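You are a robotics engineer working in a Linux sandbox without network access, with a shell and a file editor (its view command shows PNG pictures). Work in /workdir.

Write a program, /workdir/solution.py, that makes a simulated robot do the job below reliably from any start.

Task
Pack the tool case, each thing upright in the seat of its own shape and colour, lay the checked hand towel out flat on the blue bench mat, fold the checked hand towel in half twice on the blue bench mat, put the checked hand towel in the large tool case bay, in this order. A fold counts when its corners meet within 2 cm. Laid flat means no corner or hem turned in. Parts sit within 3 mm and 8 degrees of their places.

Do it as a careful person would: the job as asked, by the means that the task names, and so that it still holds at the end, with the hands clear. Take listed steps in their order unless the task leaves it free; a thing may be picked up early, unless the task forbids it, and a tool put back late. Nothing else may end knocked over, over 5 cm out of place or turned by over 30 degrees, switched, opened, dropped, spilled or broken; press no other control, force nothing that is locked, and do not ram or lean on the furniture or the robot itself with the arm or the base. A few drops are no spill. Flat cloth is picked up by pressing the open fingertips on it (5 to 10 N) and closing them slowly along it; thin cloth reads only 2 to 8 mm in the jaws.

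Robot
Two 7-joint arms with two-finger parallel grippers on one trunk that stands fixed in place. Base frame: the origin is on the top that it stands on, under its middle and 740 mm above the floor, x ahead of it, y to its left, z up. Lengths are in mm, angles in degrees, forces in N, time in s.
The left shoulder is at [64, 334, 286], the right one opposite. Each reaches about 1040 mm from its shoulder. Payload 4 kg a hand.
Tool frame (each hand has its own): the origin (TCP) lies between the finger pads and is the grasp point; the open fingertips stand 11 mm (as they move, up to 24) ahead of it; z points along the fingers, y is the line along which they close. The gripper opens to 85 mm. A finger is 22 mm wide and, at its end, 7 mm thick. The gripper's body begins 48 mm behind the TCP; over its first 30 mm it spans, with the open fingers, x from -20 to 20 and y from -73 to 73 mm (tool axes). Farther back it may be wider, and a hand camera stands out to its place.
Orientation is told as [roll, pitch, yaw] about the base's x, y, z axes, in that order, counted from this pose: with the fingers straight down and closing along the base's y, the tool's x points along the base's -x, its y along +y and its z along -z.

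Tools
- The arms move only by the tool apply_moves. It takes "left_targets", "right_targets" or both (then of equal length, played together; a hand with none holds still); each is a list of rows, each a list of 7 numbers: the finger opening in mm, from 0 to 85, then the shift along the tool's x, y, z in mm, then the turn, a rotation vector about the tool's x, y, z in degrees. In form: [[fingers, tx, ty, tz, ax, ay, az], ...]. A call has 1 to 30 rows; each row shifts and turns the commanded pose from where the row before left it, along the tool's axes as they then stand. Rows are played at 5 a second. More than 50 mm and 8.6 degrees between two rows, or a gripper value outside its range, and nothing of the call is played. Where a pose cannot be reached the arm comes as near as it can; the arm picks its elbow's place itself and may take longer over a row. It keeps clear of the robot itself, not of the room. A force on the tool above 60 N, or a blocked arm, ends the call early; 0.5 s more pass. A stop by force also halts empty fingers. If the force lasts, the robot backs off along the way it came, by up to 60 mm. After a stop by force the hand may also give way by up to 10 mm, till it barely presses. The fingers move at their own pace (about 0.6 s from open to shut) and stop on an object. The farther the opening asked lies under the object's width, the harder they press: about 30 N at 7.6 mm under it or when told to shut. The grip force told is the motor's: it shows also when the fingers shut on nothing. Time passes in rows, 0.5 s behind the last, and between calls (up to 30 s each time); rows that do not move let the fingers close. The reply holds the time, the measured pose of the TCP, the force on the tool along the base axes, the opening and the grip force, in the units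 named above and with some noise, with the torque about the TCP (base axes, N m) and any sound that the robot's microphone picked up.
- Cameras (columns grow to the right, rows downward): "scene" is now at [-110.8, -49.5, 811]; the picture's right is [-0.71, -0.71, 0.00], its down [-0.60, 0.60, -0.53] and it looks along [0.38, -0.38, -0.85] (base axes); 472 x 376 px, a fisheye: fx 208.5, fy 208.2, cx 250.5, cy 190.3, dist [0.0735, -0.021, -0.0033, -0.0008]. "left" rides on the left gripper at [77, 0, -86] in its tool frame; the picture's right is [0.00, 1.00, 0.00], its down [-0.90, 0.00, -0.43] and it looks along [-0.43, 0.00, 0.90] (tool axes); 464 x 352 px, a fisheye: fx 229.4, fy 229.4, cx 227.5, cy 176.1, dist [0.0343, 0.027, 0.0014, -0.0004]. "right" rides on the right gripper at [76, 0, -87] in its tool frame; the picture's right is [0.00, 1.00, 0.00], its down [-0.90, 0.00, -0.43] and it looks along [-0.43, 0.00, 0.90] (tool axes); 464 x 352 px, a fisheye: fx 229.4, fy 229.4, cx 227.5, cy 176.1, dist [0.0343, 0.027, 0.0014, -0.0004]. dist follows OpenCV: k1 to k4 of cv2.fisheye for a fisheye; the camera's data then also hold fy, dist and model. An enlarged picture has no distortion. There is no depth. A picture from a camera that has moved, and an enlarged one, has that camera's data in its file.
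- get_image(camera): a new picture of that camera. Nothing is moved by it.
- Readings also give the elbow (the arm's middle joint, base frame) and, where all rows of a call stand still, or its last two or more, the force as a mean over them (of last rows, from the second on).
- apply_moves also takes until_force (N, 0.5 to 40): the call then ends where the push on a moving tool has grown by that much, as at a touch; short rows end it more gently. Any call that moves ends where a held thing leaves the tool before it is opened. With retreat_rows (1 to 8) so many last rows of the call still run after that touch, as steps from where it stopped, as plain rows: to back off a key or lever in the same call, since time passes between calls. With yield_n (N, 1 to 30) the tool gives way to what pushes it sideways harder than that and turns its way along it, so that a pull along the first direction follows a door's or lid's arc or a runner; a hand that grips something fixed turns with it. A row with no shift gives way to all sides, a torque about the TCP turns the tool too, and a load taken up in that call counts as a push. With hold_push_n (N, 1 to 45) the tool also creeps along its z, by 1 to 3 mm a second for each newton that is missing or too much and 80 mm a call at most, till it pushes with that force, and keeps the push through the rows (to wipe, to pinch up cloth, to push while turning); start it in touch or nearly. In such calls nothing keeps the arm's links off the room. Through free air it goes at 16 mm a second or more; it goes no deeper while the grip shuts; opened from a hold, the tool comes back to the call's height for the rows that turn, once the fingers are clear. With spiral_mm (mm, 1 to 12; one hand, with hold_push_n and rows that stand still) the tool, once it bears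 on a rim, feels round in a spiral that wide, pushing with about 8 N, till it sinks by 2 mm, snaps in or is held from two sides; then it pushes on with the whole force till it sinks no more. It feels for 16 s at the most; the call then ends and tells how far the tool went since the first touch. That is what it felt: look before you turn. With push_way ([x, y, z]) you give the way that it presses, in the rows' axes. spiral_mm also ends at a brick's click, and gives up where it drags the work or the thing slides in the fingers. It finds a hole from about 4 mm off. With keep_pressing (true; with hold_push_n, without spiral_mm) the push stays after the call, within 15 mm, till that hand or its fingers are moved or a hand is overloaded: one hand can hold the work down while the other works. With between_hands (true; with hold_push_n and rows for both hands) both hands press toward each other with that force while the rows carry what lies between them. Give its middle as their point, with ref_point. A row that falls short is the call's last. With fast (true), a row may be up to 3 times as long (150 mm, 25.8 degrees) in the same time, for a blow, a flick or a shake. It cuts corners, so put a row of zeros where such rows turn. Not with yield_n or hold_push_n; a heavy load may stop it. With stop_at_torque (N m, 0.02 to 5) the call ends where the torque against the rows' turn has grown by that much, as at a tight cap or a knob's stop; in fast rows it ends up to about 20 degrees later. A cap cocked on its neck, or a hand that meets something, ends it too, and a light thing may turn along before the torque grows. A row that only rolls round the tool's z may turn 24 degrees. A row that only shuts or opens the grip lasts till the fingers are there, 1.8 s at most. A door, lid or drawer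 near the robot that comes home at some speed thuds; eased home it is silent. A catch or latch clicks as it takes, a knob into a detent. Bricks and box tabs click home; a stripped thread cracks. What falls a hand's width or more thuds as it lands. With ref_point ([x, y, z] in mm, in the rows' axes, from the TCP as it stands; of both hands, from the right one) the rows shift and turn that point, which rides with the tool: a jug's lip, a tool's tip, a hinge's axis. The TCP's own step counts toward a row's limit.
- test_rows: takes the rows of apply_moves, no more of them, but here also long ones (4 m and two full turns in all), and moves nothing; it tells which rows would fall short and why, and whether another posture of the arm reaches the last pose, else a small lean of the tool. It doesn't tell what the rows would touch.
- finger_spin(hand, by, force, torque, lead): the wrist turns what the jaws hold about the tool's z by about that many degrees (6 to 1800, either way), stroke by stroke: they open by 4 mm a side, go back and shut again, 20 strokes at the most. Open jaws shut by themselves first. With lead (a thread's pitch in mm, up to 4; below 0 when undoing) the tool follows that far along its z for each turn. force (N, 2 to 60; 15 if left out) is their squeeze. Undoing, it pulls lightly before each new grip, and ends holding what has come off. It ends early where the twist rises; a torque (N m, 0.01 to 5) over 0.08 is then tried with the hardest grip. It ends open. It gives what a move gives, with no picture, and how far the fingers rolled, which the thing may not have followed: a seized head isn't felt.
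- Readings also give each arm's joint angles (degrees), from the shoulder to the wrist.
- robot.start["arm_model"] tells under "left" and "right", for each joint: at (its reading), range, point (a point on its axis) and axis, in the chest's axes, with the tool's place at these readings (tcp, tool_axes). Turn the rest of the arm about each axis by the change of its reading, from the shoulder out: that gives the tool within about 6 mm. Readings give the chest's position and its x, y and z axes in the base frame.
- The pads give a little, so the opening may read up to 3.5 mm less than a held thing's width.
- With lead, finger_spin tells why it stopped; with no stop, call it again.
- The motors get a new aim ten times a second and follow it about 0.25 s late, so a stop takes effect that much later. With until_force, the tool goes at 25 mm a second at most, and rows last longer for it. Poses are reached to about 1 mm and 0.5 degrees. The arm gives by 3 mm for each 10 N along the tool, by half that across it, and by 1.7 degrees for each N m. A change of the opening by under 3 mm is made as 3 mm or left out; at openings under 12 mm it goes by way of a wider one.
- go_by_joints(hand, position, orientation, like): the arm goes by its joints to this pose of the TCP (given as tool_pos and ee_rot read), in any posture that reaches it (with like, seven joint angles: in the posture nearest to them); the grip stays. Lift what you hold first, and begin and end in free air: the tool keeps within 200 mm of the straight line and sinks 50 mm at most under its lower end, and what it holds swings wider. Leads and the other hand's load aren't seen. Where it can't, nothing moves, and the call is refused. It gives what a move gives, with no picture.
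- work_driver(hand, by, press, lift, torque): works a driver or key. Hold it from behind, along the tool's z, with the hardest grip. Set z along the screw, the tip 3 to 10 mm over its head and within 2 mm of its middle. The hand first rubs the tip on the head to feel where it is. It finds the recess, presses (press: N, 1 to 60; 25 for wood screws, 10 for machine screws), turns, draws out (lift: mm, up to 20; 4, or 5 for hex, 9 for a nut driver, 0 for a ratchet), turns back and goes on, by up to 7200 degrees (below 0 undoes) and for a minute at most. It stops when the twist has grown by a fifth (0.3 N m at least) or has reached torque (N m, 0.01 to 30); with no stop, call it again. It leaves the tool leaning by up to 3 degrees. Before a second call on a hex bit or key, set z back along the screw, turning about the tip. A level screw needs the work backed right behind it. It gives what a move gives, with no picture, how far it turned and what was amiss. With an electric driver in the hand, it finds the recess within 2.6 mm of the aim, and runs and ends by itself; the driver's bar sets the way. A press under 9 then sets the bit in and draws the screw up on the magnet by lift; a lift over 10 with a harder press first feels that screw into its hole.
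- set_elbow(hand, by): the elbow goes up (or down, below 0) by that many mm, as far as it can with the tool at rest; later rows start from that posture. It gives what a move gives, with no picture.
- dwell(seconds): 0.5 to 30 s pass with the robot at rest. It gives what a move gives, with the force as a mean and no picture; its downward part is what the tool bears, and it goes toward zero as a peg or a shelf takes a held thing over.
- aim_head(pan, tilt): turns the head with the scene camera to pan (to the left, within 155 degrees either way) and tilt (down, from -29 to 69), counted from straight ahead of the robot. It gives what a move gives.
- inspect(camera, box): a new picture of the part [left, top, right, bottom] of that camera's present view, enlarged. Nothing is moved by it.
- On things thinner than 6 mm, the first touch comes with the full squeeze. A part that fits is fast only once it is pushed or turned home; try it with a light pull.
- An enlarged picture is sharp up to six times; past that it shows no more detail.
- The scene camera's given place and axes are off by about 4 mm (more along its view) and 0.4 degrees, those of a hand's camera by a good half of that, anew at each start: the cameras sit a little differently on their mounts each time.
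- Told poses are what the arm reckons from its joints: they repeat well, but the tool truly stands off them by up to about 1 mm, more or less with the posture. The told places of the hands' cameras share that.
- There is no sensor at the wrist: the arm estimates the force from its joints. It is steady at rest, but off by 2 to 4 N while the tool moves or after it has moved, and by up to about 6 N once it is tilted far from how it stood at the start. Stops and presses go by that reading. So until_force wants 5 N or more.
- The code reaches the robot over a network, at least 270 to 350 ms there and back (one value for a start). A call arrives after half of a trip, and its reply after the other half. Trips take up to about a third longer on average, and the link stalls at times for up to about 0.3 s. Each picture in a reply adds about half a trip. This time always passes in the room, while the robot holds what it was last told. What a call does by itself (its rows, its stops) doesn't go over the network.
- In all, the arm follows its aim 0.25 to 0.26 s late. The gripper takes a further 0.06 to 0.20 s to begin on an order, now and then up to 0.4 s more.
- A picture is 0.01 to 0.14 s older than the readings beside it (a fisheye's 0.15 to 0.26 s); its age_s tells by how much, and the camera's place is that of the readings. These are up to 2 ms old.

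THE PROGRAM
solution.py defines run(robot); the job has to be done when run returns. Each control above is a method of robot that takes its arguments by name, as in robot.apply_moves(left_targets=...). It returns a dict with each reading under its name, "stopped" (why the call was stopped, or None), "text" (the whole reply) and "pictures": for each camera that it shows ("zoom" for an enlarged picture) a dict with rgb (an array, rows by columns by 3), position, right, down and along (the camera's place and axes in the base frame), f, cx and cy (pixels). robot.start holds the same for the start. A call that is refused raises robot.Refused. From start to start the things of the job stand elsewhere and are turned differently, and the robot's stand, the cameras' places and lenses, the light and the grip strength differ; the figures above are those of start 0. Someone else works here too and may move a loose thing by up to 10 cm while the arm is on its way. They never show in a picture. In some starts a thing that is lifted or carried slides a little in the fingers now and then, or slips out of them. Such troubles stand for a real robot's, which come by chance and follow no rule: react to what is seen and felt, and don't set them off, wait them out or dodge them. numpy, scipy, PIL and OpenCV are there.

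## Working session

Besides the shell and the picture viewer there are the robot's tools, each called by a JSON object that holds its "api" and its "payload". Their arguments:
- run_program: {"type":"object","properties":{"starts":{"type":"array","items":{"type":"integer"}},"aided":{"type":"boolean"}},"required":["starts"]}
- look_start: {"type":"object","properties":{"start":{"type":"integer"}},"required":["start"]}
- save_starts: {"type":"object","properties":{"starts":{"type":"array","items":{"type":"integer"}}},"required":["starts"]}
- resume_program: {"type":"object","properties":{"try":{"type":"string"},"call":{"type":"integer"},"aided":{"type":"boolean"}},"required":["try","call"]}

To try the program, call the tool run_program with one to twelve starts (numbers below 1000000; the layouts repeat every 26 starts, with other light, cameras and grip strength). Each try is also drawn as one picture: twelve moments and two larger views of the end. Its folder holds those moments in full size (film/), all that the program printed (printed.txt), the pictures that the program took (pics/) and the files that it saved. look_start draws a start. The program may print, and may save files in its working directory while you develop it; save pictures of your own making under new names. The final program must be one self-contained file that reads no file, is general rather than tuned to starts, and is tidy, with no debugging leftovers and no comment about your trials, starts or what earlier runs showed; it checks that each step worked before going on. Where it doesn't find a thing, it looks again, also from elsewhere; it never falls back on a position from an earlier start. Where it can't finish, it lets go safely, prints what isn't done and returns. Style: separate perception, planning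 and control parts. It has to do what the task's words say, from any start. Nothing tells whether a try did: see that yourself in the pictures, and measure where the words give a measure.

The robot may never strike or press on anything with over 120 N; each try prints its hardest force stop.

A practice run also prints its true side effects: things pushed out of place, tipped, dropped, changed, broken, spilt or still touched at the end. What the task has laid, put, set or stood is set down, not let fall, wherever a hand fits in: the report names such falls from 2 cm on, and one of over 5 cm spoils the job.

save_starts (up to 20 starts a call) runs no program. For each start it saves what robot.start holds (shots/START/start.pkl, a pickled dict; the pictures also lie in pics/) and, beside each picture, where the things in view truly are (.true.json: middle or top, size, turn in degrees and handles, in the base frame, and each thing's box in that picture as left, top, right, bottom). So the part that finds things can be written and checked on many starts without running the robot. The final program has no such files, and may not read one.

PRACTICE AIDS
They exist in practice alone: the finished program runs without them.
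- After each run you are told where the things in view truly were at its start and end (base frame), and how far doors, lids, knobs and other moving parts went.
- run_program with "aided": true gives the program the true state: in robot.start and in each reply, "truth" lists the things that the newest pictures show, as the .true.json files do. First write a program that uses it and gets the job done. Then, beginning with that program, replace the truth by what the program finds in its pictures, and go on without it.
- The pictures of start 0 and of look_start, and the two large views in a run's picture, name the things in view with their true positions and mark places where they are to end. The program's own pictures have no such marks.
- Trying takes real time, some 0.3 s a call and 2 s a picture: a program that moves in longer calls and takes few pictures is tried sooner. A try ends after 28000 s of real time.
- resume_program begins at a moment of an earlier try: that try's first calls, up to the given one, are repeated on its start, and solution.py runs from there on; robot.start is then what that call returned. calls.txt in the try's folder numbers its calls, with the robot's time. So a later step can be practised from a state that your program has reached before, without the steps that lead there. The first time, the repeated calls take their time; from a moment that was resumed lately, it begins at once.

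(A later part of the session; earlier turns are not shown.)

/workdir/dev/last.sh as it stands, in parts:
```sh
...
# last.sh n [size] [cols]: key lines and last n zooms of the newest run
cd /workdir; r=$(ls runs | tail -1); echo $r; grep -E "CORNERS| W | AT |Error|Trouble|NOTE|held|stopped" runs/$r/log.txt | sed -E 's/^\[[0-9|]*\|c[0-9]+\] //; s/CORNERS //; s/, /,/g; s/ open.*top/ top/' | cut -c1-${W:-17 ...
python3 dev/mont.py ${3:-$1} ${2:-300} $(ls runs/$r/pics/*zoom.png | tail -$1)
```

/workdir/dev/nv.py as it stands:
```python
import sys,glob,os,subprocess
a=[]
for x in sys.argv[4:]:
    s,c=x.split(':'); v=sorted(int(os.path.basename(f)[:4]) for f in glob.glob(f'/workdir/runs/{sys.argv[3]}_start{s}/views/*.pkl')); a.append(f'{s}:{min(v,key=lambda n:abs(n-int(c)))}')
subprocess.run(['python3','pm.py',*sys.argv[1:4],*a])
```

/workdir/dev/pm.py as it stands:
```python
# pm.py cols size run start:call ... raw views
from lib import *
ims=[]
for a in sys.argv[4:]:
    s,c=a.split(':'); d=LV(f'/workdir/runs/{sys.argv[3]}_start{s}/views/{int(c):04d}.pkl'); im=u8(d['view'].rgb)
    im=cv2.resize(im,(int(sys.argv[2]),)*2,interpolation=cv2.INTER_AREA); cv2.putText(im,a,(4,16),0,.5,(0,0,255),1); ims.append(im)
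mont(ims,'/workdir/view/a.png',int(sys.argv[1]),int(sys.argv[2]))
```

```bash
cd /workdir && for s in 204 211 208 207 209 200; do grep "CORNERS step" runs/118_start$s/log.txt | sed 's/^\[[0-9]*|[0-9]*|/'$s' /; s/CORNERS //; s/, /,/g; s/open.*top/top/; s/sides //; s/ gap2 [0-9]*//' | cut -c1-150; done; cd dev; python3 nv.py 5 320 118 204:618 204:638 204:658 204:680 204:698 211:539 211:559 211:579 211:602 211:620 208:446 208:466 208:489 208:507 207:538
```

```text
204 c620] step1 True [390,273,391,278] [[204,158,11],[237,-102,5],[621,-59,22],[600,192,14]] gap3 0 top 22.0
204 c638] step2 True [388,274,393,277] [[204,158,10],[232,-106,4],[617,-62,20],[601,193,12]] gap3 0 top 20.0
204 c658] step3 True [395,136,398,140] [[226,45,4],[230,51,7],[619,66,25],[625,51,4]] gap3 26 top 25.0
204 c680] step4 True [198,140,202,139] [[431,57,15],[413,73,11],[425,68,38],[429,55,18]] gap3 30 top 38.0
204 c698] step5 True [135,192,139,164] [[696,-61,14],[701,-59,11],[702,2,16],[697,-61,15]] gap3 63 top 41.0
211 c541] step1 True [388,276,390,274] [[224,200,4],[229,-72,16],[622,-71,15],[616,193,24]] gap3 0 top 24.0
211 c559] step2 True [387,275,391,275] [[223,201,4],[229,-73,10],[622,-71,15],[616,196,19]] gap3 0 top 19.0
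211 c579] step3 True [393,140,395,136] [[228,46,9],[230,45,15],[626,47,18],[621,45,4]] gap3 15 top 18.0
211 c602] step4 True [202,140,199,135] [[431,60,4],[382,89,4],[433,63,29],[434,65,7]] gap3 63 top 29.0
211 c620] step5 True [135,193,136,178] [[690,-67,6],[690,-54,6],[690,-65,24],[690,-63,7]] gap3 21 top 36.0
208 c428] step1 True [390,277,395,276] [[224,203,6],[229,-71,7],[619,-68,5],[616,203,9]] gap3 0 top 14.0
208 c446] step2 True [388,276,396,277] [[223,203,4],[230,-72,7],[619,-68,5],[618,205,8]] gap3 0 top 10.0
208 c466] step3 True [398,140,394,138] [[226,42,7],[230,42,10],[621,43,13],[622,42,4]] gap3 9 top 13.0
208 c489] step4 True [202,140,201,139] [[426,51,4],[418,51,4],[429,53,16],[433,51,9]] gap3 16 top 19.0
208 c507] step5 True [150,188,136,203] [[683,-66,8],[718,-89,6],[688,-65,18],[689,-70,9]] gap3 42 top 29.0
207 c477] step1 True [388,275,389,274] [[227,-71,4],[234,197,9],[626,198,8],[622,-77,4]] gap3 0 top 12.0
207 c495] step2 True [387,274,390,274] [[227,-73,4],[232,200,11],[626,199,7],[623,-76,4]] gap3 0 top 11.0
207 c515] step3 True [392,138,391,137] [[230,41,8],[232,44,4],[628,38,5],[627,39,7]] gap3 6 top 12.0
207 c538] step4 True [205,140,201,139] [[428,45,6],[445,61,4],[442,58,5],[435,54,12]] gap3 23 top 31.0
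207 c556] step5 True [134,196,131,193] [[688,-94,8],[690,-91,10],[691,-91,13],[697,-79,17]] gap3 20 top 31.0
209 c470] step1 True [389,274,386,276] [[229,202,4],[229,-67,15],[624,-70,14],[621,201,12]] gap3 0 top 15.0
209 c488] step2 True [390,275,387,275] [[229,202,5],[229,-69,14],[623,-70,13],[620,202,9]] gap3 0 top 14.0
209 c508] step3 True [400,137,396,139] [[229,44,4],[228,44,15],[626,41,13],[623,43,4]] gap3 11 top 15.0
209 c530] step4 True [202,140,200,137] [[430,55,6],[424,54,4],[434,56,19],[435,57,7]] gap3 18 top 19.0
209 c548] step5 True [144,191,130,191] [[690,-72,9],[695,-76,6],[701,-72,24],[699,-73,12]] gap3 19 top 28.0
200 c405] step1 True [383,273,390,271] [[616,-84,4],[612,184,25],[229,194,4],[232,-77,8]] gap3 0 top 25.0
200 c423] step2 True [383,272,390,272] [[617,-84,4],[616,187,21],[230,196,4],[233,-79,9]] gap3 0 top 21.0
200 c443] step3 True [397,140,390,133] [[625,32,6],[626,33,4],[230,39,9],[231,38,12]] gap3 3 top 12.0
200 c466] step4 True [205,139,201,136] [[434,49,10],[445,55,4],[438,50,4],[430,48,4]] gap3 17 top 17.0
200 c484] step5 True [136,196,136,193] [[698,-82,13],[702,-96,8],[697,-95,6],[702,-98,6]] gap3 18 top 28.0
```

View /workdir/view/a.png

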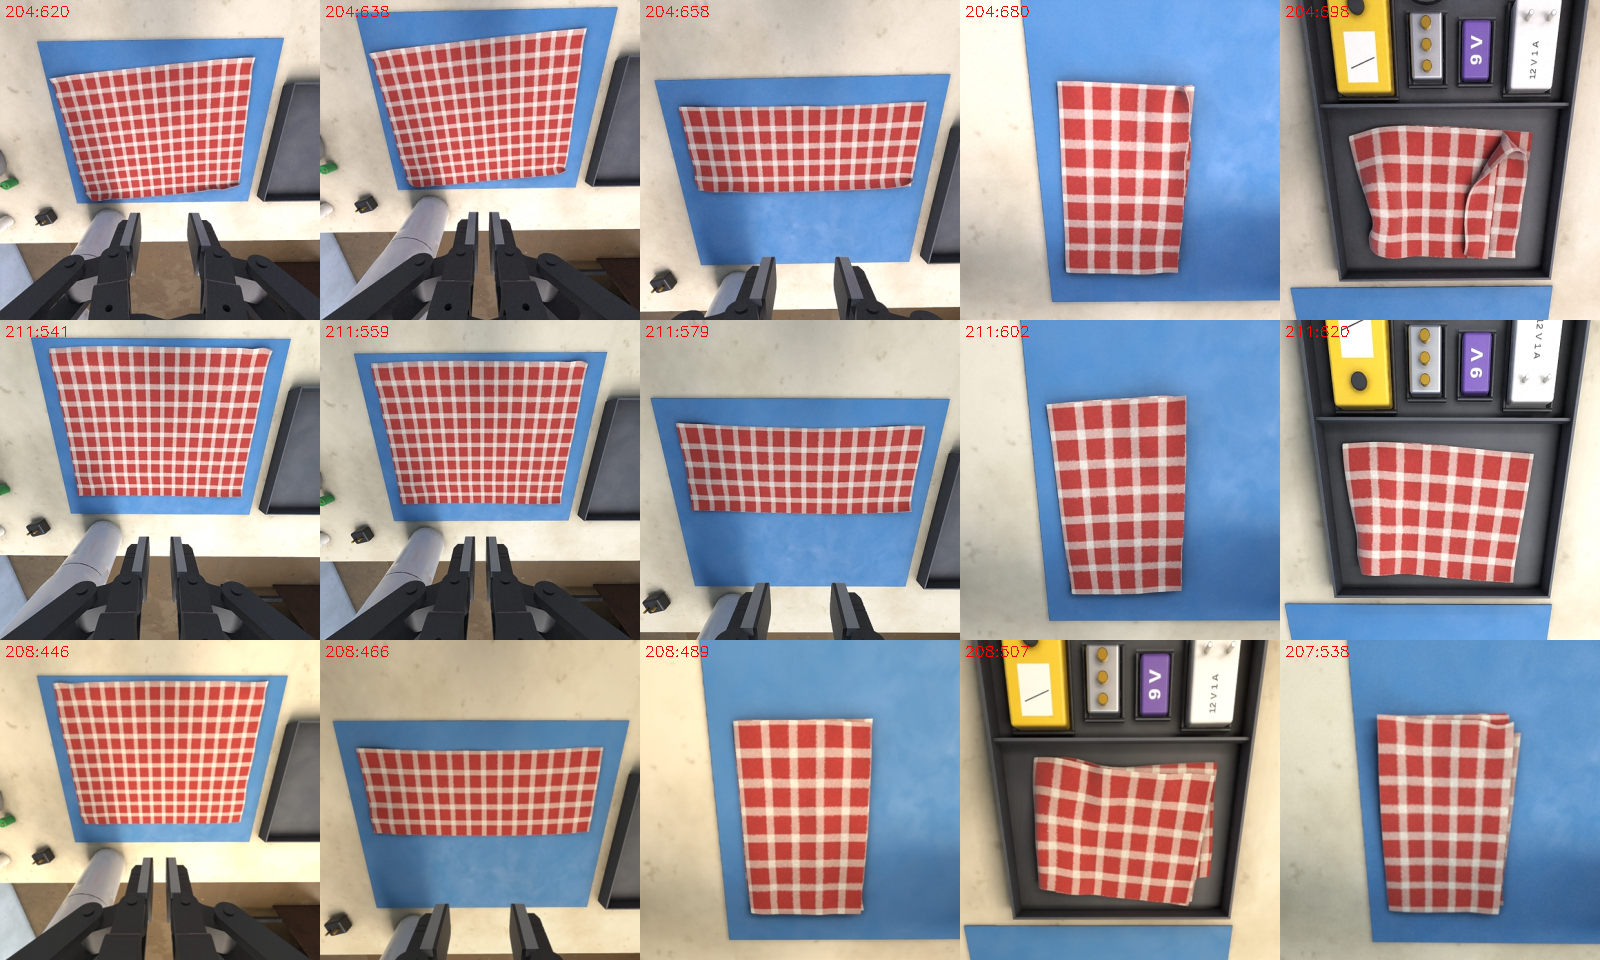

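```bash
cd /workdir && grep -E "c3(0[3-9]|1[0-9]|2[0-9])\]" runs/118_start202/log.txt | grep -v "elbow" | sed 's/ e\[.*F\[[^]]*\]//' | tr -s ' ' | cut -c1-260 | head -14; echo; grep -E "c6(79|8[0-9]|9[0-9])\]" runs/118_start202/log.txt | grep -v "elbow" | sed 's/ e\[.*F\[[^]]*\]//' | tr -s ' ' | cut -c1-260 | sed -n 3,8p; grep "  plan corner" runs/118_start202/log.txt | cut -c1-100;  grep -h -B3 "  plan corner" runs/118_start202/log.txt | sed 's/ e\[.*F\[[^]]*\]//' | tr -s ' '| cut -c1-260 | head -4
```

```text
[484|451|c303] view review<_prun right
[484|451|c303] fit_thing power adaptor [899.4 -70. ] yaw 0.7 foot 5.0 s0.84 TRUE [899.2 -71.3 28. 179.8 0. ] err [0.2 1.3] 0.9
[484|451|c303] sits_in True
[484|451|c303] fit_thing solder reel [966.7 -78.4] yaw -0.1 foot 5.0 s0.69 TRUE [967. -80. 20. 97.8 0. ] err [-0.3 1.6] 82.2
[484|451|c303] sits_in True
[484|451|c303] PACKED 8 [1, 1, 1, 3, 1, 3, 1, 1]
[488|454|c305] _go2<go_to_look r [655.6 245.2 348.8 179.9 -0.1 -0.2 85. ] j[-8, 44, -38, 40, -154, -102, 119] el-24 
[490|456|c308] view find<look right [[670, 273, 1], [546, 219, 1], [534, 292, 6], [651, 439, -11]] open 0.29 top 69.0
[493|457|c310] _go2<go_to_look r [586.6 289.5 340.5 179.8 -0. -0.2 85. ] j[1, 42, -33, 44, -159, -98, 112] el1 
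[496|460|c313] view look<persist right [[670, 273, 1], [546, 219, 1], [534, 292, 6], [651, 439, -11]] open 0.29 top 69.0
[496|460|c313] look spread 0.27 flat False rect [618.8 327. 238.8 157.5 79.1]
[496|460|c314] cannot plan<step [[570, 234, 110, 350, 0, 0, 40], [570, 234, 24, 350, 0, 0, 40], [570, 234, 44, 350, 0, 0, 0]] right hand would fall short: row 3, 4, 5, 6, 7, 8, 9, 10, 11, 12, 13, 14 (row 3: joint 6, 7 at its end (1 is at the shoulder); short b
[496|461|c315] plan heap worth -1.00 body [1. 0.]
[499|462|c316] _go2<hover r [619.1 324.6 110.7 180.2 0.3 0.1 60. ] j[-1, 56, -30, 61, -154, -70, 108] el42 

[1244|1778|c679] CORNERS step4 False sides [206, 140, 200, 137] [[439, 56, 7], [432, 59, 14], [426, 58, 4], [441, 70, 4]] gap3 19 gap2 19 open 0.26 top 23.0
[1244|1778|c679] CORNERS step3 False sides [206, 140, 200, 137] [[439, 56, 7], [432, 59, 14], [426, 58, 4], [441, 70, 4]] gap3 19 gap2 19 open 0.26 top 23.0
[1244|1778|c680] cannot plan<step [[409, 86, 110, 360, 0, 0, 40], [409, 86, 27, 360, 0, 0, 40], [409, 86, 47, 360, 0, 0, 0]] right hand would fall short: row 4, 5, 6, 7, 8, 9, 10, 11, 12, 13, 14, 15 (row 4: joint 6, 7 at its end (1 is at the shoulder); short b
[1244|1779|c681] cannot plan<step [[392, 103, 110, 360, 0, 0, 40], [392, 103, 27, 360, 0, 0, 40], [392, 103, 47, 360, 0, 0, 0]] right hand would fall short: row 4, 5, 6, 7, 8, 9, 10, 11, 12, 13, 14, 15 (row 4: joint 6, 7 at its end (1 is at the shoulder); shor
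[1244|1780|c682] cannot plan<step [[249, 71, 110, 268, 0, 0, 40], [249, 71, 27, 268, 0, 0, 40], [249, 71, 47, 268, 0, 0, 0]] right hand would fall short: row 8, 9, 10, 11 (row 8: joint 6, 7 at its end (1 is at the shoulder); short by 38.0 mm and 5.0 degrees; a
[1244|1780|c683] cannot plan<step [[254, 171, 110, 181, 0, 0, 40], [254, 171, 27, 181, 0, 0, 40], [254, 171, 47, 181, 0, 0, 0]] right hand would fall short: row 7, 8, 9, 10 (row 7: joint 7 at its end (1 is at the shoulder); short by 21.0 mm and 5.0 degrees; an
[888|1349|c507]   plan corner worth 0.59 [159.6 106.4] s0.3 dtrue 86 body [ 0.5 -0.9]
[931|1421|c527]   plan corner worth 0.67 [377.8  52.1] s0.4 dtrue 118 body [-0.2  1. ]
[1779|2696|c955]   plan corner worth 0.67 [117.6  44.3] s0.2 dtrue 129 body [0.6 0.8]
[888|1348|c505] view look<persist right [[302, 62, 7], [263, 68, 16], [223, 88, 48], [255, 101, 4]] open 0.12 top 74.0
[888|1348|c505] look spread 0.12 flat False rect [188.5 86.5 186. 108.8 17.6]
[888|1349|c506] cannot plan<step [[248, 118, 110, 197, 0, 0, 40], [248, 118, 27, 197, 0, 0, 40], [248, 118, 47, 197, 0, 0, 0]] right hand would fall short: row 8, 9, 10, 11, 12, 13, 14, 15 (row 8: joint 6, 7 at its end (1 is at the shoulder); short by 13.0 mm 
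[888|1349|c507] plan corner worth 0.59 [159.6 106.4] s0.3 dtrue 86 body [ 0.5 -0.9]
```

```bash
cd /workdir; wc -l src/*.py; cat src/a_base.py src/z_run.py src/k_towel_job.py
```

```text
   205 src/a_base.py
   192 src/b_see.py
   254 src/c_things.py
   210 src/c_tumbled.py
   170 src/d_towel_see.py
   177 src/e_plan.py
   129 src/e_righting.py
   258 src/f_towel_plan.py
   163 src/g_control.py
   453 src/h_pack.py
   216 src/i_towel.py
    62 src/j_fold.py
    44 src/k_towel_job.py
    32 src/z_run.py
  2565 total
"""Pack the tool case, then spread, fold and stow the checked hand towel.

All work is done in a bench frame that is found from the blue mat: it shares the
base frame's origin and z, and its first axis runs along the mat toward the case.
Lengths are in mm, angles in degrees, forces in N.
"""
from contextlib import suppress
from dataclasses import dataclass, replace
from functools import cached_property, lru_cache
from itertools import cycle, permutations, product

import cv2
import numpy as np
from scipy.ndimage import gaussian_filter1d, minimum_filter1d
from scipy.optimize import least_squares
from scipy.spatial.transform import Rotation


# =============================================================================
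# The things of the job, and plain geometry
# =============================================================================

@dataclass(frozen=True)
class Kind:
    """A part: its footprint, its heights and how it and its seat look."""
    name: str
    length: float
    width: float
    body: float          # height of the body that the fingers can hold
    height: float        # height with knob, posts or prongs
    coloured_from: float  # the part shows its own colour from this height up
    hue: float = None    # None for white and grey things
    spread: float = 13   # how far the hue strays with the light
    round: bool = False
    posts: bool = False  # gold posts on top
    pins: tuple = ()     # where posts or prongs stand
    bare: tuple = (0, 0)  # between these heights it shows bare metal
    bore: float = 0.0
    either_way: bool = False  # top and bottom look alike
    sure: float = 0.5    # from this score on, a fit of its attitude counts


KINDS = (
    Kind("meter battery", 46, 26, 17, 17, 0, hue=268, spread=24),
    Kind("tape roll", 50, 50, 19, 19, 0, hue=230, round=True, bore=34, either_way=True),
    Kind("flux tin", 38, 38, 22, 22, 16, hue=30, spread=14, round=True, bare=(0, 16), sure=0.43),
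    Kind("fuse carton", 46, 26, 24, 24, 0, hue=128, spread=36),
    Kind("aerial splitter", 52, 30, 18, 28, 17, posts=True, pins=((-15, 0), (0, 0), (15, 0)), sure=0.95),
    Kind("solder reel", 28, 28, 30, 30, 28, hue=359, spread=16, round=True, bare=(2.5, 27.5), either_way=True),
    Kind("signal finder", 82, 52, 28, 34, 0, hue=53, spread=15),
    Kind("power adaptor", 68, 40, 30, 46, 29, pins=((18, -9.5), (18, 9.5))),
)

MAT = Kind("bench mat", 456, 336, 3, 3, 0, hue=209)
CASE = Kind("tool case", 330, 250, 36, 36, 0)
CASE_FLOOR, CASE_WALL, BAY_LENGTH = 5.0, 5.0, 172.0
RIM_TOP, RIM_PLAY = 15.0, 1.5


def unit(angle):
    angle = np.radians(angle)
    return np.stack([np.cos(angle), np.sin(angle)], -1)


def heading(vector):
    return np.degrees(np.arctan2(vector[..., 1], vector[..., 0]))


def wrap(angle, period=360.0):
    return (angle + period / 2) % period - period / 2


def turned(points, angle):
    """Points in the plane, turned about the origin; both arguments broadcast."""
    c, s = np.cos(np.radians(angle)), np.sin(np.radians(angle))
    x, y = points[..., 0], points[..., 1]
    return np.stack([c * x - s * y, s * x + c * y], -1)


def norm(vectors):
    return np.linalg.norm(vectors, axis=-1)


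def at_height(points, z):
    points = np.asarray(points, float)
    return np.concatenate([points, np.broadcast_to(z, points.shape[:-1])[..., None]], -1)


def about_z(angle):
    return Rotation.from_euler("z", angle, degrees=True).as_matrix()


@dataclass(eq=False)
class Placed:
    """Where a part or its seat is: middle, direction of its length, height of its foot."""
    kind: Kind
    at: np.ndarray
    yaw: float = 0.0
    foot: float = 0.0
    score: float = 0.0

    def outward(self, points):
        """From the thing's own axes to the bench's."""
        return self.at + turned(np.asarray(points, float), self.yaw)

    def inward(self, points):
        return turned(points - self.at, -self.yaw)

    def corners(self):
        if self.kind.round:
            return self.outward(outline(self.kind, 16)[0])
        return self.outward(np.array([(1, 1), (-1, 1), (-1, -1), (1, -1)]) * [self.kind.length / 2, self.kind.width / 2])

    def beyond(self, points):
        """How far points in the plane lie outside the footprint; below 0 inside."""
        local = self.inward(points)
        if self.kind.round:
            return norm(local) - self.kind.length / 2
        over = np.abs(local) - np.array([self.kind.length, self.kind.width]) / 2
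        return norm(np.maximum(over, 0)) + np.minimum(over.max(-1), 0)


def outline(kind, count=64):
    """Points round a part's footprint, with their outward normals."""
    if kind.round:
        normals = unit(np.arange(count) * 360.0 / count)
        return normals * kind.length / 2, normals
    half = np.array([kind.length, kind.width]) / 2
    points, normals = [], []
    for axis in (0, 1):
        share = half[1 - axis] / half.sum()
        along = np.linspace(-1, 1, max(4, round(count * share / 2))) * (half[1 - axis] - 3)
        for sign in (-1, 1):
            normal = np.eye(2)[axis] * sign
            points.append(normal * half + np.outer(along, np.eye(2)[1 - axis]))
            normals.append(np.tile(normal, (len(along), 1)))
    return np.vstack(points), np.vstack(normals)


@dataclass(frozen=True, eq=False)
class Pose:
    """A hand's pose and opening.

    psi is the way that the hand's camera looks; it is not wrapped, so it also tells how
    far the wrist is wound. lean is the way and the angle of the fingers off straight down.
    """
    at: np.ndarray
    psi: float
    lean: np.ndarray = (0.0, 0.0)
    grip: float = 85.0

    @staticmethod
    def of(vector):
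        return Pose(vector[:3], vector[3], vector[4:6], vector[6])

    @staticmethod
    def by_axes(at, axes, grip):
        lean = unit(heading(axes[:2, 2])) * np.degrees(np.arccos(np.clip(-axes[2, 2], -1, 1)))
        spin = FINGERS_DOWN @ Pose(at, 0.0, lean).axes().T @ axes @ FINGERS_DOWN
        return Pose(at, heading(spin[:2, 0]), lean, grip)

    @staticmethod
    def by_tips(point, z, psi, lean=(0.0, 0.0), grip=0.0):
        """The pose that has the middle of the fingertips over a point, at this height."""
        return Pose(at_height(point, z), psi, np.array(lean, float), grip).backed(tip_reach(grip))

    def tips(self):
        return self.backed(-tip_reach(self.grip)).at

    def vector(self):
        return np.array([*self.at, self.psi, *self.lean, self.grip], float)

    def axes(self):
        tilt = Rotation.from_rotvec([self.lean[1], -self.lean[0], 0], degrees=True).as_matrix()
        return tilt @ about_z(self.psi) @ FINGERS_DOWN

    def but(self, z=None, **changes):
        pose = replace(self, **changes)
        return pose if z is None else replace(pose, at=at_height(pose.at[:2], z))

    def shifted(self, x=0.0, y=0.0, z=0.0):
        return self.but(at=np.add(self.at, [x, y, z]))

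    def backed(self, distance):
        return self.but(at=self.at - distance * self.axes()[:, 2])

    def opened(self, grip, still):
        """The pose with another opening and the fingertips as low; the finger that stands this way stays put."""
        pose = self.backed(tip_reach(grip) - tip_reach(self.grip))
        return pose.shifted(*(still * (self.grip - grip) / 2)).but(grip=grip)

    def carried(self, source, target, turn):
        """The pose that takes what is held from one foot point to another, upright."""
        return self.but(at=target + about_z(turn) @ (self.at - source), psi=self.psi + turn,
                        lean=turned(np.asarray(self.lean, float), turn))


HANDS = ("left", "right")
FINGERS_DOWN = np.diag([-1.0, 1.0, -1.0])
HAND_CAMERA = np.array([75.7, 0.0, -86.2])


def tip_reach(opening):
    """How far the fingertips stand ahead of the TCP: they swing forward as they close."""
    return 11 + 0.93 * (np.sqrt(57.15 ** 2 - (opening / 2 - 5) ** 2) - 43.1)


# =============================================================================
# The job as a whole
# =============================================================================

def persist(arms, step):
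    """Try a step up to three times, with the hands drawn back in between; tells whether it came to its end."""
    for _ in range(3):
        try:
            step()
            return True
        except (Trouble, arms.robot.Refused) as trouble:
            print(trouble)
        for hand in HANDS:
            with suppress(Trouble):
                arms.let_go(hand)
    return False


def run(robot):
    arms = Arms(robot)
    bench = Bench(arms)
    if not persist(arms, bench.survey):
        print("Not done: the case is not packed, and the towel is not laid flat, folded or put in the bay.")
        return
    packer, towel = Packer(bench), TowelJob(bench)
    persist(arms, packer.run)
    persist(arms, towel.run)
    undone = [f"the {kind.name} is not packed" for kind in KINDS if kind not in packer.packed]
    undone += [f"the towel is not {step}" for step in towel.STEPS[towel.done:]]
    print(f"Not done: {'; '.join(undone)}." if undone else "The case is packed, and the folded towel lies in its bay.")


class TowelJob:
    """Takes the towel through its steps, and looks after each how far it has truly got."""

    STEPS = ("laid flat", "smoothed", "folded once", "folded twice", "put in the bay")
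    LOOSE_CORNERS = {3: ((-1, -1), (1, -1)), 4: ((1, -1),), 5: ((-1, -1),)}

    def __init__(self, bench):
        self.bench, self.hands = bench, TowelHands(bench)
        self.spreader, self.folder = Spreader(self.hands), Folder(self.hands)
        self.done = 0

    def shows(self, cloth, steps):
        """Whether the towel looks as it should after so many steps."""
        mat = self.bench.mat
        if steps == 5:
            return cloth.lies_in(self.bench.case.bay())
        if steps <= 2:
            return cloth.lies_flat() and cloth.lies_on(mat)
        return cloth.lies_folded(TOWEL_LENGTH / (steps - 2), TOWEL_WIDTH / 2) and cloth.lies_on(mat)

    def step(self, cloth, amiss):
        """Do the next step, or undo the one that went amiss; tells the middle and the radius of the place to look at then."""
        if self.done == 0:
            return self.spreader.run(cloth, self.LOOSE_CORNERS.get(amiss, ())), 280.0
        self.spreader.done = []
        fold, radius = ((self.folder.smooth_corners, 280.0), (self.folder.fold_lengthwise, 220.0),
                        (self.folder.fold_across, 140.0), (self.folder.stow, 140.0))[self.done - 1]
        return fold(cloth), radius

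    def run(self):
        place, hoped = (), 1
        for _ in range(60):
            cloth = self.hands.look(*place)
            self.done = next((steps for steps in (hoped, self.done, 1) if steps and self.shows(cloth, steps)), 0)
            if self.done == len(self.STEPS):
                return
            try:
                place, hoped = self.step(cloth, hoped), self.done + 1
            except Trouble as trouble:
                print(f"towel, to be {self.STEPS[self.done]}: {trouble}")
                self.hands.give_up()
                place, hoped = (cloth.middle, 240.0), 1
```

```bash
cd /workdir; cat src/g_control.py
```

```text
# =============================================================================
# Control: arms and cameras
# =============================================================================

class Trouble(Exception):
    """A step didn't work out."""


class Arms:
    """Moves the hands to poses in the bench frame, and takes their cameras' pictures."""

    def __init__(self, robot):
        self.robot, self.state = robot, robot.start
        self.grip = {hand: 85.0 for hand in HANDS}
        self.camera_error = {hand: np.zeros(6) for hand in HANDS}
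        self.cameras = {}
        self.set_frame(0.0)

    def set_frame(self, yaw):
        self.frame = about_z(yaw)
        start = self.robot.start
        chest = (np.array(start["chest position"]) @ self.frame, self.frame.T @ np.array(start["chest axes"]).T)
        self.reach = {hand: Reach(start["arm_model"][hand], *chest) for hand in HANDS}
        self.psi = {}

    def pose(self, hand):
        """The hand's measured pose, with the opening that it was last told."""
        turn = Rotation.from_euler("xyz", self.state[hand + "_ee_rot"], degrees=True).as_matrix()
        pose = Pose.by_axes(np.array(self.state[hand + "_tool_pos"]) @ self.frame,
                            self.frame.T @ turn @ FINGERS_DOWN, self.grip[hand])
        if hand not in self.psi:
            return self.reach[hand].unwound(pose)
        return pose.but(psi=self.psi[hand] + wrap(pose.psi - self.psi[hand]))

    def width(self, hand):
        return self.state[hand + "_gripper_width"]

    def holds(self, hand):
        return self.state[hand + "_gripper_force"] > 5 and self.width(hand) > self.grip[hand] + 3

    def force(self, hand):
        return np.array(self.state[hand + "_contact_force"]) @ self.frame

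    def _steps(self, paths, step, turn):
        """Waypoints cut into rows that both hands play together, each list led by the present pose."""
        lines = {hand: [self.pose(hand).vector()] for hand in paths}
        for targets in zip(*paths.values()):
            changes = {hand: target.vector() - lines[hand][-1] for hand, target in zip(paths, targets)}
            count = max(max(norm(c[:3]) / step, (abs(c[3]) + norm(c[4:6])) / turn) for c in changes.values())
            count = max(1, int(np.ceil(count - 0.03)))
            for hand, change in changes.items():
                lines[hand] += list(lines[hand][-1] + np.outer(np.arange(1, count + 1) / count, change))
        return {hand: [Pose.of(vector) for vector in line] for hand, line in lines.items()}

    @staticmethod
    def _rows(poses):
        rows = []
        for before, after in zip(poses, poses[1:]):
            axes = before.axes()
            turn = Rotation.from_matrix(axes.T @ after.axes()).as_rotvec(degrees=True)
            rows.append([float(x) for x in (np.clip(after.grip, 0, 85), *((after.at - before.at) @ axes), *turn)])
        return rows

    def move(self, paths, step=45.0, **options):
        """Play each hand's list of poses; False if the move was stopped on the way."""
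        lines = self._steps(paths, step, 8.0)
        count = len(next(iter(lines.values()))) - 1
        for first in range(0, count, 30):
            chunk = {hand: line[first:first + 31] for hand, line in lines.items()}
            try:
                self.state = self.robot.apply_moves(
                    **{hand + "_targets": self._rows(poses) for hand, poses in chunk.items()}, **options)
            except self.robot.Refused as refusal:
                raise Trouble(f"a move was refused: {refusal}")
            for hand, poses in chunk.items():
                self.grip[hand], self.psi[hand] = poses[-1].grip, poses[len(poses) // 2].psi
            if self.state["stopped"]:
                return False
        return True

    def go(self, paths, step=45.0):
        """A move through free air."""
        if not self.move(paths, step):
            raise Trouble(f"a move was stopped: {self.state['stopped']}")

    def rest(self):
        self.state = self.robot.dwell(seconds=0.5)

    def settle(self, hand, pose):
        """Go to a pose, and once more if the hand comes to rest beside it."""
        for _ in range(3):
            self.go({hand: [pose]}, 25.0)
            now = self.pose(hand)
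            if norm((now.at - pose.at)[:2]) < 0.8 and abs(now.psi - pose.psi) < 1:
                break

    def let_go(self, hand):
        """Open the fingers a little and draw them back; what they still hold is first brought down."""
        if self.holds(hand):
            self.move({hand: [self.pose(hand).but(z=15)]}, 4.0, until_force=7)
        opened = self.pose(hand).but(grip=min(85.0, self.width(hand) + 8))
        back = opened.backed(20)
        self.move({hand: [opened] + over(back, back.but(z=max(opened.at[2], 110)))}, 25.0)
        self.move({hand: [self.pose(hand).but(grip=85)]})

    def raise_elbow(self, hand):
        """Undo the sideways drift of the elbow that long ways leave behind."""
        if abs(self.state[hand + "_joint angles"][2]) > 25:
            with suppress(self.robot.Refused):
                self.state = self.robot.set_elbow(hand=hand, by=150)

    def tuck_left_elbow(self):
        """Swing the left elbow toward the middle, away from the wall that it drifts to."""
        joints = list(self.state["left_joint angles"])
        if joints[2] < 14:
            joints[2] += 2.6 * (20 - joints[2])
            with suppress(self.robot.Refused):
                self.state = self.robot.go_by_joints(hand="left", position=self.state["left_tool_pos"],
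                                                     orientation=self.state["left_ee_rot"], like=joints)

    def can(self, paths):
        lines = self._steps(paths, 400.0, 45.0)
        try:
            reply = self.robot.test_rows(**{hand + "_targets": self._rows(line) for hand, line in lines.items()})
        except self.robot.Refused:
            return False
        return "fall short" not in reply["text"]

    def _view(self, picture, camera):
        axes = self.frame.T @ np.array([picture["right"], picture["down"], picture["along"]], float).T
        if camera not in HANDS:
            return View(picture, np.array(picture["position"]) @ self.frame, axes)
        pose = self.pose(camera)
        solids = [pose.at + solid @ pose.axes().T for solid in hand_solids(round(self.width(camera)))[:5]]
        view = View(picture, pose.at + pose.axes() @ HAND_CAMERA, axes, solids)
        return view.corrected(self.camera_error[camera])

    def wide_view(self, camera):
        self.rest()
        view = self._view(self.robot.get_image(camera=camera)["pictures"][camera], camera)
        if camera in HANDS:
            self.cameras[camera] = (view.picture, self.pose(camera).axes().T @ view.axes)
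        return view

    def camera_at(self, hand, pose):
        """The hand's camera as it would stand at a pose."""
        if hand not in self.cameras:
            self.wide_view(hand)
        picture, axes = self.cameras[hand]
        return View(picture, pose.at + pose.axes() @ HAND_CAMERA, pose.axes() @ axes)

    def close_view(self, hand, middle, radius, z=0.0):
        """An enlarged picture of a circle on the bench."""
        camera = self.camera_at(hand, self.pose(hand))
        size = np.array(camera.picture["rgb"].shape[1::-1])
        pixels = np.clip(camera.pixels(at_height(middle + radius * unit(np.arange(0, 360, 30)), z)), 0, size)
        side = np.clip(np.ptp(pixels, axis=0).max(), 60, 320)
        corner = np.clip((pixels.min(0) + pixels.max(0) - side) / 2, 0, size - side)
        box = [int(x) for x in (*corner, *(corner + side))]
        self.rest()
        return self._view(self.robot.inspect(camera=hand, box=box)["pictures"]["zoom"], hand)
```

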